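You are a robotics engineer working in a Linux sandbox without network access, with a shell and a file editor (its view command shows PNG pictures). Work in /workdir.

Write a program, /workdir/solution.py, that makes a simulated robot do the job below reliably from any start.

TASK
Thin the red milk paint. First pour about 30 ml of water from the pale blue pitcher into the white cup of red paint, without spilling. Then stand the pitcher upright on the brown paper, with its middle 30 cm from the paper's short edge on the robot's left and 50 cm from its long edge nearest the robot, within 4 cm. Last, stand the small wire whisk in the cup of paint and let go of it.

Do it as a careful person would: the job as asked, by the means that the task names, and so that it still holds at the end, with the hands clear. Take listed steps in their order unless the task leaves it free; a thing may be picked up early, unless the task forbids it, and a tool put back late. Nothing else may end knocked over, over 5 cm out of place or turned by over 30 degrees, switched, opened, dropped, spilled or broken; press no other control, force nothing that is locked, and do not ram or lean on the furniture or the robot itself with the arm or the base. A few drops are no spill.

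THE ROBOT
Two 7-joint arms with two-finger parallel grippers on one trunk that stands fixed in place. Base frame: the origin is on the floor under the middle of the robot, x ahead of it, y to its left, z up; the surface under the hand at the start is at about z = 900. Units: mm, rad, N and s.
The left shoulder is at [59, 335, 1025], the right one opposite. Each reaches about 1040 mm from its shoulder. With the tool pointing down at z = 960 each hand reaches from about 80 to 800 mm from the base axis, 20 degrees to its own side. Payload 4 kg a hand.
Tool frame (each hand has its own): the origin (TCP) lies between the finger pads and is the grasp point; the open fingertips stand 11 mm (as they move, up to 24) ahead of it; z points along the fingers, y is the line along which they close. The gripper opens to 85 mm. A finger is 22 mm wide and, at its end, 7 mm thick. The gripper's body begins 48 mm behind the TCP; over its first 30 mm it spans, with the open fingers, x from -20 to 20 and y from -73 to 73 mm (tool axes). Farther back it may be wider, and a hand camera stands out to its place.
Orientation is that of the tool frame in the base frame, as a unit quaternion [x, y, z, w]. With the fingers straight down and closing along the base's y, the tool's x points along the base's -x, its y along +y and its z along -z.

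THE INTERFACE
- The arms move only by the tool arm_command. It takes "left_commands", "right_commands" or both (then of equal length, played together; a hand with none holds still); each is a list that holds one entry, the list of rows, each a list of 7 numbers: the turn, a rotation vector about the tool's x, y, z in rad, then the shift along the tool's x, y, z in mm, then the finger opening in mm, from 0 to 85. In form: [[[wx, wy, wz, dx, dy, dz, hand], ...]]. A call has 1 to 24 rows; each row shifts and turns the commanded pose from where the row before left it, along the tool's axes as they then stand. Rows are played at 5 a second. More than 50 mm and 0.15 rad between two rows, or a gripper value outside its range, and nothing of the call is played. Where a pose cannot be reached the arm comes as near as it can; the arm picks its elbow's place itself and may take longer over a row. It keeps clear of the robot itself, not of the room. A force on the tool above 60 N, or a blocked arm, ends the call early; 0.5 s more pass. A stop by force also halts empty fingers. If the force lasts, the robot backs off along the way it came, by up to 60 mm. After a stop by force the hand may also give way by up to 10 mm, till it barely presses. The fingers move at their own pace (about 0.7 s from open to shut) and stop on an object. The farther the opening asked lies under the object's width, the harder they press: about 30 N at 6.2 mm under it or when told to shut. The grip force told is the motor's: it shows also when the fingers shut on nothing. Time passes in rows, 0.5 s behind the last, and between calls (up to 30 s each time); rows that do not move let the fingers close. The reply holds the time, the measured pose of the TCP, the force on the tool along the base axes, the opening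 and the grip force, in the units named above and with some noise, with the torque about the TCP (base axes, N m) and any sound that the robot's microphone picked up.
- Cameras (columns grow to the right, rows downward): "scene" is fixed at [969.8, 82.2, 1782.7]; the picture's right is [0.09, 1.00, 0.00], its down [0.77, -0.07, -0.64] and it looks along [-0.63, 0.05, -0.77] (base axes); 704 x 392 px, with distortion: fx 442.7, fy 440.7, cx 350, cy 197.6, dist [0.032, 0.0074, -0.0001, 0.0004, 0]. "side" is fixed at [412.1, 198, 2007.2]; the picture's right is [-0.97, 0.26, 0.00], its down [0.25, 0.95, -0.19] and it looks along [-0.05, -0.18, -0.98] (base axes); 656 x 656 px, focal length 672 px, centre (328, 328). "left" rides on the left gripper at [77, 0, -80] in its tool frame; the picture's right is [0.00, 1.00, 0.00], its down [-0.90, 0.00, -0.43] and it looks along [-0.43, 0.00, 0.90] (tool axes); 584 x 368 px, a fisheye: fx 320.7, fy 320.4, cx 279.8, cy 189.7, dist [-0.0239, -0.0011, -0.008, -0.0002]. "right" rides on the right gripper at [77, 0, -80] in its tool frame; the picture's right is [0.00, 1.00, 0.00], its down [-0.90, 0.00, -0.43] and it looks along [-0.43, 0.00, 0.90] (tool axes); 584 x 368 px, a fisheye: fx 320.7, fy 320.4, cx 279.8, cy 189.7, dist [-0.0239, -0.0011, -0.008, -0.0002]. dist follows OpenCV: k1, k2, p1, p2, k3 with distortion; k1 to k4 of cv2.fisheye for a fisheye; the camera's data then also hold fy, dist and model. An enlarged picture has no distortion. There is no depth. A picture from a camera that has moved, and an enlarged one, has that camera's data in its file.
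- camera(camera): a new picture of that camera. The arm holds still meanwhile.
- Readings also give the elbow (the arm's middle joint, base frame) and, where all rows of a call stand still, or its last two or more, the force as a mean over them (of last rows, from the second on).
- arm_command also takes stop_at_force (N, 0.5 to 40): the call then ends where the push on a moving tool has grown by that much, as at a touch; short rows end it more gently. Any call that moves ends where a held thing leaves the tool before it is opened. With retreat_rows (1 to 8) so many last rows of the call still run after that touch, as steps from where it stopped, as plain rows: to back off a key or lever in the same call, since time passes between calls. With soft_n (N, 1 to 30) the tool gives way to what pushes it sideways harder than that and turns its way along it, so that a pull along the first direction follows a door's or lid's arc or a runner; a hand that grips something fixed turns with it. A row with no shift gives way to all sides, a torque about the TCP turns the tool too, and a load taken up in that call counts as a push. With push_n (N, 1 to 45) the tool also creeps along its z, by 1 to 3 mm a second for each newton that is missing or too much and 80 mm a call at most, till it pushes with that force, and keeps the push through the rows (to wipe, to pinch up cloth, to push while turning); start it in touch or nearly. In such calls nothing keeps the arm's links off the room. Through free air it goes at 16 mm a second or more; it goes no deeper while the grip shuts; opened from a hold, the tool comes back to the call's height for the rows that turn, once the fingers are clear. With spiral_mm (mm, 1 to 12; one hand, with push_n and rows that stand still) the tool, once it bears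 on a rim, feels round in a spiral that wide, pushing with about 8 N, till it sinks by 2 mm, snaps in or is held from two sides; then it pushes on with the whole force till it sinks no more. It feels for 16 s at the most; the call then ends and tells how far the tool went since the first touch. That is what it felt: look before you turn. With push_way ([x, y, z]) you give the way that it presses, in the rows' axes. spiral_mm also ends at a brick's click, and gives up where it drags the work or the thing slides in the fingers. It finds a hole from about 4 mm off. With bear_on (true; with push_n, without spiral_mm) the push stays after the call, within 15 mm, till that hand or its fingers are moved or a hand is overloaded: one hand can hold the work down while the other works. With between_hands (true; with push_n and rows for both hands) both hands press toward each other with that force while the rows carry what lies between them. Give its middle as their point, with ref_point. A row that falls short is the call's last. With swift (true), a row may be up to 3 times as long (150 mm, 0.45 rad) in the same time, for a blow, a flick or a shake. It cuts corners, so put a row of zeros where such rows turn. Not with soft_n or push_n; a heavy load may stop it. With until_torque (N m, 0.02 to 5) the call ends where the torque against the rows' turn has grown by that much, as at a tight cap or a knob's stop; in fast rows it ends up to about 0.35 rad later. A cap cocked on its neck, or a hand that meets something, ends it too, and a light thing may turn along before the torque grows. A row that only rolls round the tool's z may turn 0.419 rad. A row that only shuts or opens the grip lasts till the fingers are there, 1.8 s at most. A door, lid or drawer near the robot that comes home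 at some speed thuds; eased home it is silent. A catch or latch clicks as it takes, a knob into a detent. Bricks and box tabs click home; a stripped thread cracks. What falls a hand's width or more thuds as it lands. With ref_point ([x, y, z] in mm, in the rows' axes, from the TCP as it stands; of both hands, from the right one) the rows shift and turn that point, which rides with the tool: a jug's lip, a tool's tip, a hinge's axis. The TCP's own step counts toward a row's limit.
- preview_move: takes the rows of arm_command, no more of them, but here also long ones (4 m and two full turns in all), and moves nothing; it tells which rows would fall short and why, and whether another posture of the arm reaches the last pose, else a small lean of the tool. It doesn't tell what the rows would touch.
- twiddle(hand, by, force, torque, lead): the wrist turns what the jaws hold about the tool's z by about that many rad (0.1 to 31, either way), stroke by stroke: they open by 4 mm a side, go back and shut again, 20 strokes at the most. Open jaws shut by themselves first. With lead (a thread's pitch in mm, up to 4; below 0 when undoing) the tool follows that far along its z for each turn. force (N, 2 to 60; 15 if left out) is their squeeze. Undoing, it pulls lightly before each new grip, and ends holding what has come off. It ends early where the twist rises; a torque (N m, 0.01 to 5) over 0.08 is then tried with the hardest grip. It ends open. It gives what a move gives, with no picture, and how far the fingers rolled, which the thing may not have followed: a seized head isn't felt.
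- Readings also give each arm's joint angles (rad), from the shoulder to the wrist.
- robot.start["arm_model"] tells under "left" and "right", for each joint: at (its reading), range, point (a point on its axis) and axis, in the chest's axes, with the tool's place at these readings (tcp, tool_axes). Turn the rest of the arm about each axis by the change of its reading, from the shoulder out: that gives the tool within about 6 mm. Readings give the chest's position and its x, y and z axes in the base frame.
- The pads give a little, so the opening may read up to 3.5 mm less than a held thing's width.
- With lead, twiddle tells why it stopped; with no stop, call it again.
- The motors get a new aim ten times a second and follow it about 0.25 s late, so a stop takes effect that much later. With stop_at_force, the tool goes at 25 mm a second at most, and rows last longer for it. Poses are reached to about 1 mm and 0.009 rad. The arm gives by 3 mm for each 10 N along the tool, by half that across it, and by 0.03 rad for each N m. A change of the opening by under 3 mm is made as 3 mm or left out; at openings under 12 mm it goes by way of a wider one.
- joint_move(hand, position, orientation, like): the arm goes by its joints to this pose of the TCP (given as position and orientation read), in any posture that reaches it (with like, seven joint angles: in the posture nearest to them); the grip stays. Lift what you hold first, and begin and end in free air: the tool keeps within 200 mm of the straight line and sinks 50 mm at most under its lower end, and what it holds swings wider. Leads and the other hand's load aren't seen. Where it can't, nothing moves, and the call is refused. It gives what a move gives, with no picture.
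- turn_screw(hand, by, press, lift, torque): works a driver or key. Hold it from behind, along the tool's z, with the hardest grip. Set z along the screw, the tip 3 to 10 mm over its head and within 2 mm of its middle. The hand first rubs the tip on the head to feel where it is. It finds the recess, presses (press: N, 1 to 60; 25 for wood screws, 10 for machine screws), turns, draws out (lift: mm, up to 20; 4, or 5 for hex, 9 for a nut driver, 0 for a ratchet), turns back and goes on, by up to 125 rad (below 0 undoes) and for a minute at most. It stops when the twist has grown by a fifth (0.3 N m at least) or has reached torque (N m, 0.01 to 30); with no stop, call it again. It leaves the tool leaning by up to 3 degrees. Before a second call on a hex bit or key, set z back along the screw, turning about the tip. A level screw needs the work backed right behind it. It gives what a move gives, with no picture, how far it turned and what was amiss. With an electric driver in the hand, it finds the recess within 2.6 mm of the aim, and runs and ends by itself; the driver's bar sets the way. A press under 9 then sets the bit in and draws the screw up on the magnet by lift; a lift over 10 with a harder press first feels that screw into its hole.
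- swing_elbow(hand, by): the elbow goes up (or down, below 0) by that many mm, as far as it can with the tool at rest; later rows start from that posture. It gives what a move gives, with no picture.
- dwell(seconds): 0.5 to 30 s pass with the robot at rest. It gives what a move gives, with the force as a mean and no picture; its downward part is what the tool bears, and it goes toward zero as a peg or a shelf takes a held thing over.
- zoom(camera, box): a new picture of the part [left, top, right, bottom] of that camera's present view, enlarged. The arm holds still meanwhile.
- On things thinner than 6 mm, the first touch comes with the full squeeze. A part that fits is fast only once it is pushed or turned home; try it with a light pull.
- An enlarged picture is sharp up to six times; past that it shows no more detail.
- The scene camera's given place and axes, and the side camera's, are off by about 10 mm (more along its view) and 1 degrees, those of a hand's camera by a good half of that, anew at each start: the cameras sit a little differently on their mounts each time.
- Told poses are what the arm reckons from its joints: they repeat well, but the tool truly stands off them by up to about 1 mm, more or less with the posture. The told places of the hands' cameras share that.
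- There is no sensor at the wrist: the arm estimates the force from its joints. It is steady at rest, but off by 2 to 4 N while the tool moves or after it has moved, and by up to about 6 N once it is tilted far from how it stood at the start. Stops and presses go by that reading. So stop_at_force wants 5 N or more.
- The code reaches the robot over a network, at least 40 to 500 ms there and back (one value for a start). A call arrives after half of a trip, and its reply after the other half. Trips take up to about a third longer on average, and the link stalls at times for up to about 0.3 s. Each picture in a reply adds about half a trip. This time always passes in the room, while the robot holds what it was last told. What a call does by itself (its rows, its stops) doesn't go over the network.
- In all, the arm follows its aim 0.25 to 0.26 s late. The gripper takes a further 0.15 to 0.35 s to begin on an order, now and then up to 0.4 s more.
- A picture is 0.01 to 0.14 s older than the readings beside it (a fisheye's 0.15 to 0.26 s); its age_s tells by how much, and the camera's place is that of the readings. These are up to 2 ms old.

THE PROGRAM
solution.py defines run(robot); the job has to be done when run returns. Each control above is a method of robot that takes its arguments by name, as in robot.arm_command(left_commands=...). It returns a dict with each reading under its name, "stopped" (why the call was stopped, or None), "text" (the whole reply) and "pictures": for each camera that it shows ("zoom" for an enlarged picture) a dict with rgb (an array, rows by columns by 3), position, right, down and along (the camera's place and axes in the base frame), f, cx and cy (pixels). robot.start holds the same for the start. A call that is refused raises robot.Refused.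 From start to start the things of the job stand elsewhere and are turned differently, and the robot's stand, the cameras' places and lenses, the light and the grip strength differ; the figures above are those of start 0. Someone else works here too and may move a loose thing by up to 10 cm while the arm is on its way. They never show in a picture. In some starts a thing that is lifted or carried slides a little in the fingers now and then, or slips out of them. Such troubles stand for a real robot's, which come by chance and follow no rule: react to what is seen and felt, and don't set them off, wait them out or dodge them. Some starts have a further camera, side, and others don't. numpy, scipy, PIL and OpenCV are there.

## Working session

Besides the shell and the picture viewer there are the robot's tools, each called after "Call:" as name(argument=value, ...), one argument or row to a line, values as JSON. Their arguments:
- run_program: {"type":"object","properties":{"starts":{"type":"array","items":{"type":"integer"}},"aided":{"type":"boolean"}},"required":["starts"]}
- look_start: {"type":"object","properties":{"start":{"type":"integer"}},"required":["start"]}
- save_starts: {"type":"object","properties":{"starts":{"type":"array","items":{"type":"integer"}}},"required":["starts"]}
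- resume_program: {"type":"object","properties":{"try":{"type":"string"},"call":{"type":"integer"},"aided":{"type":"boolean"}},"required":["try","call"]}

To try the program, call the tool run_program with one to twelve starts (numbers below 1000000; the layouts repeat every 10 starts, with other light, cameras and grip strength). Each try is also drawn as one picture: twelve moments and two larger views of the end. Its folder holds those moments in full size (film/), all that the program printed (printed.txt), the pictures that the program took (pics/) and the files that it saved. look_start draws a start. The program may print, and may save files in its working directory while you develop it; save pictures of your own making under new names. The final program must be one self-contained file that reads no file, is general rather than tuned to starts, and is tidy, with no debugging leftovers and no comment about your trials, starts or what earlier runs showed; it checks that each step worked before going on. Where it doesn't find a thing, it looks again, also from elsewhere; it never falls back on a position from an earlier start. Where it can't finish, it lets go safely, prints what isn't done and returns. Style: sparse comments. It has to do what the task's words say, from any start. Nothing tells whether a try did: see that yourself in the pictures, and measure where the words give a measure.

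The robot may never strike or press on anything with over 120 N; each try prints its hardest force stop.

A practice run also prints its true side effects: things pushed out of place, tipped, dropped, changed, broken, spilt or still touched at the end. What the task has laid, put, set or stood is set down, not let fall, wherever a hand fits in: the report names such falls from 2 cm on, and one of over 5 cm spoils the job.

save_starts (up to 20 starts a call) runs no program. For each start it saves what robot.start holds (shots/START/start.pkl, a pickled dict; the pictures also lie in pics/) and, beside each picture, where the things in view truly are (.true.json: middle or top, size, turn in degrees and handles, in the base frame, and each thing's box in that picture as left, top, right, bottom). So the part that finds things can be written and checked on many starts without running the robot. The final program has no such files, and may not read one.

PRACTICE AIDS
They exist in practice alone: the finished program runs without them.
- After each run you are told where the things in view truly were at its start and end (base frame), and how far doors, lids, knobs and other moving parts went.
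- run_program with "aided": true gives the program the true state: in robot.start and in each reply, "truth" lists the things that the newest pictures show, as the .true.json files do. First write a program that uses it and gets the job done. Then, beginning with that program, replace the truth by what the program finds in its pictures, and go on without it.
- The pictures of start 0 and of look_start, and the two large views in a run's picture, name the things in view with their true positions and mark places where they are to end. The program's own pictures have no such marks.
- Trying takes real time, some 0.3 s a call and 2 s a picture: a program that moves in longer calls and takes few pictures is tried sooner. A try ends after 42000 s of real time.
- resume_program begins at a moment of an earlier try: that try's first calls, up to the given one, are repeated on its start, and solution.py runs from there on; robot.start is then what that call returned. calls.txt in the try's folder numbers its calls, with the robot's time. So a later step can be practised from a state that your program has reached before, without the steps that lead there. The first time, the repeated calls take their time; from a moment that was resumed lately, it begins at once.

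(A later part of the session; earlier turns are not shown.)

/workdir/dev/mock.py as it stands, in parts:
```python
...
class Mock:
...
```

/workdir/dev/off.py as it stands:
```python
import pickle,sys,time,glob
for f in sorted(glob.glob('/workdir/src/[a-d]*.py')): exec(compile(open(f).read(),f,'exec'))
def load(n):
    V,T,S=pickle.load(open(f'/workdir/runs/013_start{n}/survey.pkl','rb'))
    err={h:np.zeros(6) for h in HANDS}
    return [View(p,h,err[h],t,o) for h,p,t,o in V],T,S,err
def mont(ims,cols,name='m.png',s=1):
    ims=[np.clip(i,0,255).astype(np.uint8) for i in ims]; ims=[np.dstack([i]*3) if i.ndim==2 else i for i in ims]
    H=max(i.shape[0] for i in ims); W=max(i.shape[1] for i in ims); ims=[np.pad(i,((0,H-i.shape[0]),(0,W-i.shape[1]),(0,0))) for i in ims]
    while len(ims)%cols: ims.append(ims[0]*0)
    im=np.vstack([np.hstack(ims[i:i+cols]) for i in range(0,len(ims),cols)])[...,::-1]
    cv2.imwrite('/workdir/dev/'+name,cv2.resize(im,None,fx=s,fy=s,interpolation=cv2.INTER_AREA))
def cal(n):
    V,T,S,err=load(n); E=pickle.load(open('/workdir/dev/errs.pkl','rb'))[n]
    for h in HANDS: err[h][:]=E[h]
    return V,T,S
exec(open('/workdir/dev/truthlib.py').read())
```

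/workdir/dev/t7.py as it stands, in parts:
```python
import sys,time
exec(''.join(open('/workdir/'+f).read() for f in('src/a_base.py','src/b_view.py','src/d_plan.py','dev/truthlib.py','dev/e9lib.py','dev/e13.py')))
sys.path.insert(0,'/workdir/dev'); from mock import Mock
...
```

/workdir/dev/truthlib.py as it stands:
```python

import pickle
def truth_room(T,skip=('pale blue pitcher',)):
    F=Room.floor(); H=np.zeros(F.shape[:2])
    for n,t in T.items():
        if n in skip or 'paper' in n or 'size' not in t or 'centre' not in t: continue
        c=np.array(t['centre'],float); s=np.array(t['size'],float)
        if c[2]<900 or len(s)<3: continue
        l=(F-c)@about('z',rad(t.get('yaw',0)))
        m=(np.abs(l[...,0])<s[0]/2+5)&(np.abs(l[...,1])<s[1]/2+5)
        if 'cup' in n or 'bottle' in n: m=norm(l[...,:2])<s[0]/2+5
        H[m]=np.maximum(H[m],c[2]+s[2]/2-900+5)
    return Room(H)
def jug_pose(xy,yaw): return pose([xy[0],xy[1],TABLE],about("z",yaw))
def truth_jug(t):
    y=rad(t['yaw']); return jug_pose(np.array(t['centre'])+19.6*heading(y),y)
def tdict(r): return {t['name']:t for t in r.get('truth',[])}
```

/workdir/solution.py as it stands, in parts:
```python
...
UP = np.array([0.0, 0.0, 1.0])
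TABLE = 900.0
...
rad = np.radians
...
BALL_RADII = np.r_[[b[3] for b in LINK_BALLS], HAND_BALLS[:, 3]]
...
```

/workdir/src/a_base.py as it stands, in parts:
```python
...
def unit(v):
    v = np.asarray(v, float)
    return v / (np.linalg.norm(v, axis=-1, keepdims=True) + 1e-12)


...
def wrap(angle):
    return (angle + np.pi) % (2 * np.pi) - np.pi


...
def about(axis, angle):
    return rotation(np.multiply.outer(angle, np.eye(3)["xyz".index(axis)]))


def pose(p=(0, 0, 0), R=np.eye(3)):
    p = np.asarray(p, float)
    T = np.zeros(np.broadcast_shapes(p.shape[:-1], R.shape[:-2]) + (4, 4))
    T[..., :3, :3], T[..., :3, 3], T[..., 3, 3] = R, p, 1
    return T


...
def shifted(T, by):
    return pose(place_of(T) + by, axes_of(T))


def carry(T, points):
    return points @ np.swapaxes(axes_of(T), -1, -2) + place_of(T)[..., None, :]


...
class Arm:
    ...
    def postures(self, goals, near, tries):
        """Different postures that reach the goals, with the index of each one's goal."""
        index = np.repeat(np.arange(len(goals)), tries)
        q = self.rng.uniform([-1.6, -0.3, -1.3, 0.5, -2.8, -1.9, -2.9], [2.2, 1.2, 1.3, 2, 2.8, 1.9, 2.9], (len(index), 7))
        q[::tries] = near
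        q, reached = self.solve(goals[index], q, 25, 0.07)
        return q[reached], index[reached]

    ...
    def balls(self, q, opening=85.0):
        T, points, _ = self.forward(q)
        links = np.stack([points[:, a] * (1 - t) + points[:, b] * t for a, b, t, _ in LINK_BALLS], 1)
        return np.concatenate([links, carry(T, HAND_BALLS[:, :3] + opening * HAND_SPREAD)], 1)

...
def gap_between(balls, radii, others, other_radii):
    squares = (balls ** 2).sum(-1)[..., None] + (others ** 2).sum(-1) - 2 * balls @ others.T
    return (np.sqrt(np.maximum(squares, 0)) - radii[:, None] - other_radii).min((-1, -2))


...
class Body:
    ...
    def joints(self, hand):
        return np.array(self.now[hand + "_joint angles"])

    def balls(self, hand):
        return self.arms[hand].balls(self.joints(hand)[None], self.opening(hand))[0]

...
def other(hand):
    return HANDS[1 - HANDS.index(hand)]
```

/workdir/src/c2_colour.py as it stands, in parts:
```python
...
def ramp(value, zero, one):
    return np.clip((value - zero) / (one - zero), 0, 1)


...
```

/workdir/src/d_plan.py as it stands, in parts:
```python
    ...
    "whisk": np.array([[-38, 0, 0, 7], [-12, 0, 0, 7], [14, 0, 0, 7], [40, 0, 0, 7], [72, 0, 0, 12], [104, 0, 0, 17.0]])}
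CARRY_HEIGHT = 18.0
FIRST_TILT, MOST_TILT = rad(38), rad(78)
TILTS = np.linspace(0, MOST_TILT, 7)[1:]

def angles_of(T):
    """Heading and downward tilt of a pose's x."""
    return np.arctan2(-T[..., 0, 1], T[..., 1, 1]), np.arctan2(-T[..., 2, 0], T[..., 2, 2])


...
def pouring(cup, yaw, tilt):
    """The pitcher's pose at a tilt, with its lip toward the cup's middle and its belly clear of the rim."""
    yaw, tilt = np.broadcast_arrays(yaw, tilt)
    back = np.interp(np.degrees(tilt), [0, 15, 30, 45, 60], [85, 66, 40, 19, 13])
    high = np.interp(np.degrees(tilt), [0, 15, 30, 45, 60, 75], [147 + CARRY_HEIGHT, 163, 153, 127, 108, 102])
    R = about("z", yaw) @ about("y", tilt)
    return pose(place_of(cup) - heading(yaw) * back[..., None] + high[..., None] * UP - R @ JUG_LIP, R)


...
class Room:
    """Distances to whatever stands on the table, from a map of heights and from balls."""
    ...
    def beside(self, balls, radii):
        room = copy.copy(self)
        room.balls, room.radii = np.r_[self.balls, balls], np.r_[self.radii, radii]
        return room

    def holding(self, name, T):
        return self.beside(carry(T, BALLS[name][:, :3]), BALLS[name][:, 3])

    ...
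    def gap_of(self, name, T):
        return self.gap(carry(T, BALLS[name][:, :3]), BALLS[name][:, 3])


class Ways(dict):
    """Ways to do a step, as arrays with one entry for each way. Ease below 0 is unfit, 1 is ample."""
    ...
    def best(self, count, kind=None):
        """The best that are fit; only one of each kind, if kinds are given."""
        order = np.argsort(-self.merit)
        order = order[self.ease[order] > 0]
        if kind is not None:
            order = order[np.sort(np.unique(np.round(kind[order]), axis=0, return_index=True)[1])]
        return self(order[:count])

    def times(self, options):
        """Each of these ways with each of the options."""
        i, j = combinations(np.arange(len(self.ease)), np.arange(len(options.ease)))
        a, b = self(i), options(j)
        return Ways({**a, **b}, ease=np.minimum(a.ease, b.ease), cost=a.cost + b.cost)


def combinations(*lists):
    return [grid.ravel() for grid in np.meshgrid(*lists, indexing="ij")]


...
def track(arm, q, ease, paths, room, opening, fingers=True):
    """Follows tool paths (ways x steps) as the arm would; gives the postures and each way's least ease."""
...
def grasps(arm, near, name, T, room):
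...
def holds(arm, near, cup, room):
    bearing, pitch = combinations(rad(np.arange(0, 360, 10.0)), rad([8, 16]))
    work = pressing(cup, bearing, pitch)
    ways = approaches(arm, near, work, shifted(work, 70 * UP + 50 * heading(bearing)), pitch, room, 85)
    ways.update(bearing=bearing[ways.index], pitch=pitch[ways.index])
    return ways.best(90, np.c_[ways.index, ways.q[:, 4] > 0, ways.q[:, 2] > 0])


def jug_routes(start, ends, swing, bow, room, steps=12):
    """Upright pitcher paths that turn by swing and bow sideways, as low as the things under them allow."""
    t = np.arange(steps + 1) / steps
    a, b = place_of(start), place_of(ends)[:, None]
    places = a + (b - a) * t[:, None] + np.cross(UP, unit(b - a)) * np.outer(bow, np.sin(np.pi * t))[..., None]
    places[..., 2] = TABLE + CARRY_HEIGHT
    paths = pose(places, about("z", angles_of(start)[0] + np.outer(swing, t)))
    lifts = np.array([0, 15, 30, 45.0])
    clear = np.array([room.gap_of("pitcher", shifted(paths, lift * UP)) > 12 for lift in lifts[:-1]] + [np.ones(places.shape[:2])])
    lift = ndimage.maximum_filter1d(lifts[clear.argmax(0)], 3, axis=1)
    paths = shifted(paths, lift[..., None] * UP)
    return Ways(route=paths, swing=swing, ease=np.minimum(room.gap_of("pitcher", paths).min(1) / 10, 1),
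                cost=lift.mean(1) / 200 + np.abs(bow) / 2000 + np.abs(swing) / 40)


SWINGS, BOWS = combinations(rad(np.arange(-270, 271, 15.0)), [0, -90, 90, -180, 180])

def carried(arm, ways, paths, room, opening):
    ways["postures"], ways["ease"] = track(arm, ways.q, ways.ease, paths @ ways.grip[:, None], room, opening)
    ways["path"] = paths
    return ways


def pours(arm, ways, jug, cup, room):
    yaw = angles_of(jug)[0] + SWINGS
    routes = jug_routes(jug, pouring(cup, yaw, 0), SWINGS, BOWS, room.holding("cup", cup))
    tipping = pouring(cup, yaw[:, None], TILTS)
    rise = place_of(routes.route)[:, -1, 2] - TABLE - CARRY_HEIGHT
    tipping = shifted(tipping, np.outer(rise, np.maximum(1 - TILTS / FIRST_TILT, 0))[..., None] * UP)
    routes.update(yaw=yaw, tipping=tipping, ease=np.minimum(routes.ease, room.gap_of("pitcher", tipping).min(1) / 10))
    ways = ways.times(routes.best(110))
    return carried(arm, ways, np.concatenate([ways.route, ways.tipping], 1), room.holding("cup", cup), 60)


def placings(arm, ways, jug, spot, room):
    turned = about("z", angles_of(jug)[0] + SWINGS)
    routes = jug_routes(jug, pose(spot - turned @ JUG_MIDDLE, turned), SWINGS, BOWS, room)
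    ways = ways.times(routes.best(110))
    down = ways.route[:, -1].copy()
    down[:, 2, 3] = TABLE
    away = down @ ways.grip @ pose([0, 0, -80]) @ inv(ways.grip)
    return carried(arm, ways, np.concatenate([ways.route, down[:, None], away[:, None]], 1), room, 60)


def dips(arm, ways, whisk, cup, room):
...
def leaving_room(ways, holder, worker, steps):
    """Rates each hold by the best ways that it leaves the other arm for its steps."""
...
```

```bash
cd /workdir; cat > dev/t20.py <<'E'
exec(open('/workdir/dev/off.py').read())
sys.path.insert(0,'/workdir/dev'); from mock import Mock
R=pickle.load(open('/workdir/dev/rooms.pkl','rb')); D=lambda a:np.round(np.degrees(wrap(a))).astype(int)
for n in map(int,sys.argv[2:]):
    at,stand,H=R[n]; b=Body(Mock(n)); fixed=Room(H)
    def room(*names):
        r=fixed
        for k in names: r=r.holding(k,at[k])
        return r
    w=sys.argv[1]; h=other(w); t=time.time(); A,B=b.arms[w],b.arms[h]
    g=grasps(A,b.joints(w),'pitcher',at['pitcher'],room('cup','whisk'))
    if not len(g.ease): print(n,'no grasp'); continue
    P=pours(A,g,at['pitcher'],at['cup'],room('whisk')); P=P.best(160,np.c_[P.index,wrap(P.yaw)*8,P.postures[:,-1,[2,4]]>0]); t1=time.time()
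    gw=grasps(A,b.joints(w),'whisk',at['whisk'],room('cup'))
    W=dips(A,gw,at['whisk'],at['cup'],room('cup')); W=W.best(120,np.c_[W.index,W.handle*8,W.roll*2]); t2=time.time()
    print(n,'grasps',len(g.ease),'pours',len(P.ease),sorted(set(D(P.yaw).tolist())),'dips',len(W.ease),'%.1f %.1f'%(t1-t,t2-t1))
    if not len(P.ease): continue
    Hs=holds(B,b.joints(h),at['cup'],room('pitcher','whisk')); print('   holds',len(Hs.ease),sorted(set(D(Hs.bearing).tolist())))
    Hs=leaving_room(Hs,B,A,{'pitcher':P,'whisk':W}).best(3); print('   %.1f'%(time.time()-t2),D(Hs.bearing),D(Hs.pitch),Hs.ease.round(2),Hs.cost.round(2))
    hb=B.balls(Hs.q[:1])[0]
    g=grasps(A,b.joints(w),'pitcher',at['pitcher'],room('cup','whisk').beside(hb,BALL_RADII))
    P=pours(A,g,at['pitcher'],at['cup'],room('whisk').beside(hb,BALL_RADII)).best(3); print('   pour',P.index,D(P.yaw),np.degrees(P.swing).round(),P.ease.round(2),P.cost.round(2))
E
python -W ignore dev/t20.py left 0 1 2 3 4 > /tmp/a.txt & python -W ignore dev/t20.py left 5 6 7 8 9 > /tmp/b.txt; wait; cat /tmp/a.txt /tmp/b.txt
```

```text
0 grasps 29 pours 10 [-6, 9, 24] dips 95 0.9 0.2
   holds 25 [-110, -100, -90, -80, -70, -60, -50, 100]
   0.2 [-60 -60 -90] [8 8 8] [0.65 0.65 0.98] [0.87 0.87 1.1 ]
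   pour [9 9 5] [-6 24 24] [-105.  -75.  -75.] [0.43 0.4  0.19] [0.34 0.4  0.25]
1 grasps 32 pours 5 [-136, -121, 29] dips 98 1.0 0.2
   holds 52 [-180, -120, -110, -100, -90, -80, -70, -60, -50, 130, 150, 160]
   0.2 [-70 -70 -60] [8 8 8] [1. 1. 1.] [0.84 0.84 0.86]
   pour [5 5 5] [-121 -121 -121] [150. 150. 150.] [0.44 0.38 0.19] [0.15 0.13 0.13]
2 grasps 30 pours 7 [-135, -120] dips 86 0.8 0.2
   holds 64 [-130, -120, -110, -100, -90, -80, -70, -60, 110, 120, 130, 140, 150, 160]
   0.3 [-90 -90 -80] [8 8 8] [0.97 0.97 1.  ] [0.67 0.67 0.71]
   pour [8 8 8] [-150 -135 -135] [-45. -30. -30.] [1. 1. 1.] [0.22 0.23 0.26]
3 grasps 31 pours 4 [133] dips 65 0.7 0.2
   holds 33 [-80, -70, -60, -50, -40, -30, -20, 160, 170]
   0.2 [170 170 160] [ 8 16 16] [0.02 0.05 0.04] [0.91 1.06 1.1 ]
   pour [8 8 4] [133 133 133] [-90. -90. -90.] [0.58 0.58 0.57] [0.31 0.31 0.31]
4 grasps 48 pours 22 [-170, -155, -140, -125, 25, 40, 55, 70] dips 89 1.4 0.2
   holds 51 [-120, -110, -100, -90, -80, -70, -60, 110, 120, 130, 140, 150, 160, 170]
   0.3 [-60 -70 -60] [ 8 16  8] [0.79 1.   0.52] [0.66 0.86 0.66]
   pour [9 9 9] [10 25 25] [-150. -135. -135.] [0.29 0.3  0.24] [0.36 0.39 0.38]
5 grasps 32 pours 3 [1, 16, 31] dips 86 0.9 0.2
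   holds 38 [-110, -100, -90, -80, -70, -60, -50, 100]
   0.2 [-60 -60 -60] [8 8 8] [0.63 0.63 0.62] [0.83 0.83 0.83]
   pour [9 9] [1 1] [-75. -75.] [0.45 0.17] [0.35 0.36]
6 grasps 21 pours 0 [] dips 65 0.5 0.2
7 grasps 11 pours 14 [114, 129, 144, 159] dips 120 0.4 0.4
   holds 27 [-80, -70, -60, -50, -40, -30, -20]
   0.2 [-60 -60 -60] [ 8  8 16] [1. 1. 1.] [9.34 9.34 9.49]
   pour [] [] [] [] []
8 grasps 19 pours 8 [20, 140, 155] dips 85 0.6 0.2
   holds 25 [-90, -80, -70, -60, -50, -40, -30]
   0.2 [-70 -80 -80] [8 8 8] [0.91 0.8  0.78] [1.62 1.58 1.58]
   pour [6 2] [20 20] [  90. -270.] [0.1  0.03] [0.3  0.38]
9 grasps 23 pours 10 [-151, -136, -121] dips 87 0.5 0.2
   holds 64 [-130, -120, -110, -100, -90, -80, -70, -60, 100, 110, 120, 130, 140, 150, 160]
   0.3 [-100 -100 -110] [8 8 8] [1. 1. 1.] [0.8 0.8 0.8]
   pour [6 4 8] [-136 -151 -151] [-75. -90. -90.] [0.43 0.55 0.55] [0.12 0.22 0.22]
```

```bash
cd /workdir; python - <<'E'
s=open('src/d_plan.py').read()
a=s.index('def jug_routes'); b=s.index('SWINGS, BOWS')
s=s[:a]+'''def jug_routes(start, ends, swing, bow, room, steps=14):
    """Pitcher paths that turn by swing and bow sideways; between their ends they are upright and as low as can be."""
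    t = np.arange(steps + 1) / steps
    (yaw, first), (_, last) = angles_of(start), angles_of(ends)
    leaving, arriving = ramp(t, 0.55, 0.2), ramp(t, 0.45, 0.8)
    R = about("z", yaw + np.outer(swing, np.minimum(t / 0.9, 1))) @ about("y", first * leaving + np.outer(last, arriving))
    a, b = carry(start, JUG_CENTRE[None]), carry(ends, JUG_CENTRE[None])
    places = a + (b - a) * t[:, None] + np.cross(UP, unit(b - a)) * np.outer(bow, np.sin(np.pi * t))[..., None]
    low = TABLE + CARRY_HEIGHT + JUG_CENTRE[2]
    places[..., 2] = low + np.maximum(a[..., 2] - low, 0) * leaving + np.maximum(b[..., 2] - low, 0) * arriving
    paths = pose(places - R @ JUG_CENTRE, R)
    lifts = np.array([0, 15, 30, 45, 60.0])
    clear = [room.gap_of("pitcher", shifted(paths, lift * UP)) > 12 for lift in lifts[:-1]]
    lift = lifts[np.argmax(clear + [np.ones_like(clear[0])], 0)]
    lift[:, [0, -1]] *= np.c_[first + 0 * last, last] < rad(20)
    lift[:, 1:-1] = ndimage.maximum_filter1d(lift, 3, axis=1)[:, 1:-1]
    paths = shifted(paths, lift[..., None] * UP)
    return Ways(route=paths, swing=swing, ease=np.minimum(room.gap_of("pitcher", paths[:, 1:-1]).min(1) / 10, 1),
                cost=lift.mean(1) / 200 + np.abs(bow) / 2000 + np.abs(swing) / 40)


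'''+s[b:]
a=s.index('def pours'); b=s.index('def placings')
s=s[:a]+'''def pours(arm, ways, jug, cup, room):
    yaw = angles_of(jug)[0] + SWINGS
    tipping = pouring(cup, yaw[:, None], TILTS)
    routes = jug_routes(jug, tipping[:, 0], SWINGS, BOWS, room.holding("cup", cup))
    routes.update(yaw=yaw, tipping=tipping[:, 1:], ease=np.minimum(routes.ease, room.gap_of("pitcher", tipping).min(1) / 10))
    ways = ways.times(routes.best(200))
    return carried(arm, ways, np.concatenate([ways.route, ways.tipping], 1), room.holding("cup", cup), 60)


'''+s[b:]
s=s.replace('TILTS = np.linspace(0, MOST_TILT, 7)[1:]','TILTS = np.linspace(FIRST_TILT, MOST_TILT, 5)').replace('CARRY_HEIGHT = 18.0','CARRY_HEIGHT = 18.0\nJUG_CENTRE = np.array([0, 0, 55.0])')
s=s.replace('[0, 15, 30, 45, 60], [85, 66, 40, 19, 13]','[30, 45, 60], [42, 19, 13]').replace('[0, 15, 30, 45, 60, 75], [147 + CARRY_HEIGHT, 163, 153, 127, 108, 102]','[30, 45, 60, 75], [165, 133, 108, 102]')
s=s.replace('rad(np.arange(-270, 271, 15.0)), [0, -90, 90, -180, 180]','rad(np.arange(-300, 301, 12.0)), [0, -90, 90, -180, 180]').replace('routes.best(110)','routes.best(200)')
open('src/d_plan.py','w').write(s)
E
python -W ignore dev/t20.py left 0 1 2 3 4 > /tmp/a.txt & python -W ignore dev/t20.py left 5 6 7 8 9 > /tmp/b.txt; wait; cat /tmp/a.txt /tmp/b.txt;  python -W ignore dev/t20.py right 0 1 2 3 4 > /tmp/a.txt & python -W ignore dev/t20.py right 5 6 7 8 9 > /tmp/b.txt; wait; cat /tmp/a.txt /tmp/b.txt
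```

```text
0 grasps 29 pours 98 [-177, -165, -153, -9, 3, 15, 27, 39, 51, 63, 75, 87, 99, 111, 123, 135, 147, 159, 171] dips 95 2.2 0.2
   holds 25 [-110, -100, -90, -80, -70, -60, -50, 100]
   0.3 [-60 -60 -80] [8 8 8] [0.65 0.65 0.93] [0.66 0.66 0.86]
   pour [9 9 9] [27 27 27] [-72. -72. -72.] [1. 1. 1.] [0.34 0.34 0.34]
1 grasps 32 pours 119 [-175, -163, -151, -139, -127, -115, 29, 41, 53, 65, 77, 89, 101, 113, 125, 137, 149, 161, 173] dips 98 2.3 0.2
   holds 52 [-180, -120, -110, -100, -90, -80, -70, -60, -50, 130, 150, 160]
   0.6 [-60 -70 -70] [8 8 8] [1. 1. 1.] [0.77 0.8  0.8 ]
   pour [9 7 3] [  17 -151   29] [-72. 120. -60.] [0.66 0.42 0.54] [0.24 0.14 0.25]
2 grasps 30 pours 73 [-177, -165, -153, -141, -129, -117, 63, 75, 87, 99, 111, 123, 135, 147, 159, 171] dips 86 1.7 0.2
   holds 64 [-130, -120, -110, -100, -90, -80, -70, -60, 110, 120, 130, 140, 150, 160]
   0.6 [-110 -110 -110] [8 8 8] [1. 1. 1.] [0.46 0.46 0.46]
   pour [6 6 6] [-165 -177 -153] [-60. -72. -48.] [1.   0.98 0.89] [0.11 0.13 0.11]
3 grasps 31 pours 88 [-5, 7, 19, 31, 43, 55, 67, 79, 91, 103, 115, 127, 139] dips 65 1.8 0.1
   holds 33 [-80, -70, -60, -50, -40, -30, -20, 160, 170]
   0.3 [-50 -60 -40] [8 8 8] [0.89 0.71 0.66] [0.96 0.91 0.98]
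   pour [] [] [] [] []
4 grasps 48 pours 160 [-176, -164, -152, -140, -128, -116, 16, 28, 40, 52, 64, 76, 88, 100, 112, 124, 136, 148, 160, 172] dips 89 2.9 0.2
   holds 51 [-120, -110, -100, -90, -80, -70, -60, 110, 120, 130, 140, 150, 160, 170]
   0.7 [ -70  -60 -110] [16  8 16] [1.   0.79 0.69] [0.73 0.64 0.59]
   pour [9 9 9] [16 16 16] [-144. -144. -144.] [0.51 0.59 0.44] [0.34 0.43 0.4 ]
5 grasps 32 pours 81 [-176, -164, -8, 4, 16, 28, 40, 52, 64, 76, 88, 100, 112, 124, 136, 148, 160, 172] dips 86 1.8 0.2
   holds 38 [-110, -100, -90, -80, -70, -60, -50, 100]
   0.4 [-60 -60 -60] [16 16  8] [1.   0.94 0.63] [0.92 0.92 0.77]
   pour [9 9 0] [28 28 28] [-48. -48. -48.] [0.63 0.63 0.27] [0.29 0.33 0.14]
6 grasps 21 pours 59 [-33, -21, -9, 3, 15, 27, 39, 51, 63, 75, 87] dips 65 1.1 0.2
   holds 29 [-80, -70, -60, -50, -40, -30, -20]
   0.2 [-60 -60 -50] [8 8 8] [1.   1.   0.84] [0.74 0.74 0.72]
   pour [1 1 9] [3 3 3] [-36. -36. -36.] [0.62 0.58 0.72] [0.18 0.18 0.29]
7 grasps 11 pours 29 [21, 33, 45, 57, 69, 81, 93, 105, 117, 129, 141, 153] dips 120 0.8 0.4
   holds 27 [-80, -70, -60, -50, -40, -30, -20]
   0.2 [-60 -60 -50] [8 8 8] [1.   1.   0.28] [1.09 1.09 1.23]
   pour [4 8 8] [33 33 33] [-156. -156. -156.] [0.33 0.31 0.31] [0.4 0.4 0.4]
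8 grasps 19 pours 27 [62, 74, 98, 110, 122, 134, 146, 158] dips 85 1.3 0.2
   holds 25 [-90, -80, -70, -60, -50, -40, -30]
   0.2 [-70 -80 -80] [8 8 8] [0.91 0.8  0.78] [9.41 9.37 9.37]
   pour [] [] [] [] []
9 grasps 23 pours 72 [-169, -157, -145, -133, -121, -109, 107, 119, 131, 143, 155, 167, 179] dips 87 1.5 0.2
   holds 64 [-130, -120, -110, -100, -90, -80, -70, -60, 100, 110, 120, 130, 140, 150, 160]
   0.6 [ -80  -90 -100] [8 8 8] [1. 1. 1.] [0.75 0.75 0.77]
   pour [2 2 6] [-133 -133 -145] [-72. -72. -84.] [0.43 0.43 0.46] [0.07 0.07 0.09]
0 no grasp
1 no grasp
2 grasps 21 pours 125 [-177, -165, -153, -141, -129, -117, -105, -93, -81, -69, -57, -45, -33, -21, 99, 111, 123, 135, 147, 159, 171] dips 107 1.3 0.2
   holds 39 [-180, -170, -160, -150, 60, 110, 120, 130, 140, 150, 160, 170]
   0.5 [ 170 -170  170] [8 8 8] [0.83 0.75 0.65] [2.47 2.44 2.47]
   pour [2 2 2] [-105  -93 -117] [  0.  12. -12.] [0.39 0.45 0.45] [0.1  0.15 0.16]
3 no grasp
4 grasps 14 pours 0 [] dips 115 0.3 0.2
5 no grasp
6 no grasp
7 no grasp
8 no grasp
9 grasps 10 pours 48 [-169, -157, -145, -133, -121, -109, -97, -73, -61, -49, -37, -25, -13, 119, 131, 143, 155, 167, 179] dips 106 0.7 0.2
   holds 48 [-180, -170, -160, -150, 60, 100, 110, 120, 130, 140, 150, 160, 170]
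   0.4 [110 110 170] [8 8 8] [0.22 0.22 0.64] [0.96 1.08 2.68]
   pour [4 8 4] [-157 -157 -169] [ -96.  -96. -108.] [0.34 0.3  0.17] [0.22 0.22 0.23]
```

```bash
cd /workdir; cat > dev/t21.py <<'E'
exec(open('/workdir/dev/off.py').read())
sys.path.insert(0,'/workdir/dev'); from mock import Mock
np.set_printoptions(linewidth=200,suppress=True,precision=2)
R=pickle.load(open('/workdir/dev/rooms.pkl','rb')); D=lambda a:np.round(np.degrees(wrap(a))).astype(int)
for n in map(int,sys.argv[2:]):
    at,stand,H=R[n]; b=Body(Mock(n)); fixed=Room(H)
    def room(*names):
        r=fixed
        for k in names: r=r.holding(k,at[k])
        return r
    w=sys.argv[1]; h=other(w); t=time.time(); A,B=b.arms[w],b.arms[h]
    g=grasps(A,b.joints(w),'pitcher',at['pitcher'],room('cup','whisk'))
    print(n,'grasp ease by grip',{i:round(float(g.ease[g.index==i].max()),2) for i in sorted(set(g.index.tolist()))})
    Hs=holds(B,b.joints(h),at['cup'],room('pitcher','whisk')); HB=B.balls(Hs.q)
    side, lean = combinations([1, -1], rad([0, -13, 13, -25, 25])); grips=np.array(list(map(jug_grip, side, lean)))
    gi,yaw=combinations(np.arange(10),rad(np.arange(-180,180,15.)))
    path=pouring(at['cup'],yaw[:,None],TILTS); q,i=A.postures(path[:,-1]@grips[gi],b.joints(w),24)
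    qs,e=track(A,q,np.ones(len(q)),(path[i]@grips[gi[i]][:,None])[:,::-1],room('cup','whisk'),60)
    k=np.flatnonzero(e>0); i,qs,e=i[k],qs[k],e[k]
    balls=np.concatenate([A.balls(qs.reshape(-1,7),60)[:,5:].reshape(len(e),-1,3),carry(path[i],BALLS['pitcher'][:,:3]).reshape(len(e),-1,3)],1); rr=np.r_[np.tile(BALL_RADII[5:]+8,5),np.tile(BALLS['pitcher'][:,3],5)]
    S=np.array([np.minimum(np.minimum(e,gap_between(balls,rr,hb,BALL_RADII)/20),eh) for hb,eh in zip(HB,Hs.ease)]); s=S.max(0)
    print('     ',*['%4d'%y for y in range(-180,180,15)])
    for G in range(10):
        print('%2d %3d'%(side[G],np.degrees(lean[G]).round()),*['%4s'%(('%d'%(100*s[m].max()) if s[m].max()>0 else '-') if (m:=(i==G*24+y)).any() else '') for y in range(24)])
E
python -W ignore dev/t21.py left 3 7 > /tmp/a.txt & python -W ignore dev/t21.py left 8 1 > /tmp/b.txt; wait; cat /tmp/a.txt /tmp/b.txt
```

```text
3 grasp ease by grip {0: 0.79, 2: 1.0, 4: 1.0, 5: 0.79, 6: 1.0, 8: 1.0}
      -180 -165 -150 -135 -120 -105  -90  -75  -60  -45  -30  -15    0   15   30   45   60   75   90  105  120  135  150  165
 1   0                                                               78    -    -    -    -    -    1    1                    
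 1 -13                                                          69   72    -    -    -    -    -    1                         
 1  13                                                                     -    -    -    -    -    1    1    4               
 1 -25                                                     24   38   34    -    -    -    -                                   
 1  25                                                                          -    -    -    -    5    5    5    5          
-1   0                                                               41    -    -    -    -    -    5    5                    
-1 -13                                                                     -    -    -    -    -    5    5    5               
-1  13                                                          50   69    -    -    -    -    -    5                         
-1 -25                                                                          -    -    -    -    5    5    5    5          
-1  25                                                     23   88   86    -    -    -    -                                   
7 grasp ease by grip {4: 0.59, 8: 0.6}
      -180 -165 -150 -135 -120 -105  -90  -75  -60  -45  -30  -15    0   15   30   45   60   75   90  105  120  135  150  165
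 1   0                                                               57   97   79   65   43    -    -    -    -               
 1 -13                                                          27   81   63   79   65   43    -    -    -                    
 1  13                                                                    16   52   37   41    -    -    -    -    -          
 1 -25                                                      2   28   44   22   56   65   37    -                              
 1  25                                                                         18   28   18    -    -    -    -    -    -     
-1   0                                                               41   30   37   30   20    -    -    -    -               
-1 -13                                                                    29   28   29   20    -    -    -    -    -          
-1  13                                                          27   57   63   52   37   23    -    -    -                    
-1 -25                                                                     1   43   28   17    -    -    -    -    -    -     
-1  25                                                      8   28   90   97   69   55   37                                   
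8 grasp ease by grip {2: 1.0, 4: 1.0, 6: 1.0, 8: 1.0}
      -180 -165 -150 -135 -120 -105  -90  -75  -60  -45  -30  -15    0   15   30   45   60   75   90  105  120  135  150  165
 1   0    0                                                               87   72   21   10    -    -    -    -    -          
 1 -13                                                               86   87   72   21   10    -    -    -                    
 1  13                                                                         41   21   10    -    -    -    -    -    -     
 1 -25                                                          40  100   87   72   21   10    -                        -    -
 1  25                                                                               8    7    -    -    -    -    -    -    -
-1   0    3                                                           1   32    8    8    7    -    -    -    -    -          
-1 -13                                                                    23    7    8    7    -    -    -    -    -          
-1  13                                                          23   71   65   10   21   10    -    -    -    -              -
-1 -25                                                                               8    7    -    -    -    -    -    -    -
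-1  25                                                      0   90   90   65   69   21   10    -                        -     
1 grasp ease by grip {0: 0.93, 1: 1.0, 3: 0.77, 5: 1.0, 6: 0.08, 7: 1.0, 9: 1.0}
      -180 -165 -150 -135 -120 -105  -90  -75  -60  -45  -30  -15    0   15   30   45   60   75   90  105  120  135  150  165
 1   0   38   32   38   50   39                                                     16   15   20   20   16   16    -   13   28
 1 -13   18   27   40   29                                                          16   15   20   16   16    -    -   13   27
 1  13   58   61   71   63   69   31                                                     23   20   23   20   20   16   23   65
 1 -25   17                                                               24   52   16   15   20   16    -    -    -   13   32
 1  25   81   81   81   97   86   38   23                                                          33   33   23   20   30   65
-1   0   90   94   90   74   54                                                     23   46   74   67   33   33   16   30   65
-1 -13  100  100  100  100   73   36                                                     46   74   74   74   56   33   33   65
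-1  13   65   53   67   33                                                     24   23   41   20   33   16   11    -   30   65
-1 -25  100  100  100   79   49   61    7                                                          44   74   74   74   33   65
-1  25   18                                                               91   52   16   15   20   16    -    -    -   13   32
```

View /workdir/start0/pics/000_scene.png

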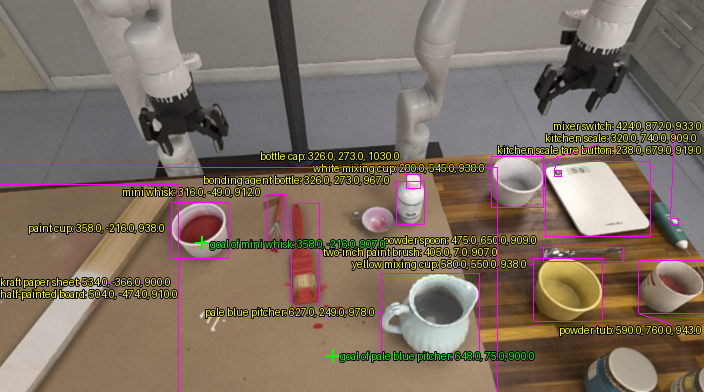

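```bash
cd /workdir; ls runs/013_start23 runs/013_start23/film; ls shots/3/pics
```

```text
runs/013_start23:
calls.txt
film
film.png
out.txt
pics
printed.txt
solution.py
survey.pkl

runs/013_start23/film:
00_0s.png
01_0s.png
02_11s.png
03_11s.png
04_17s.png
05_17s.png
06_23s.png
07_23s.png
08_32s.png
09_32s.png
10_32s.png
11_32s.png
000_left.json
000_left.png
000_left.true.json
000_right.json
000_right.png
000_right.true.json
000_scene.json
000_scene.png
000_scene.true.json
000_side.json
000_side.png
000_side.true.json
```

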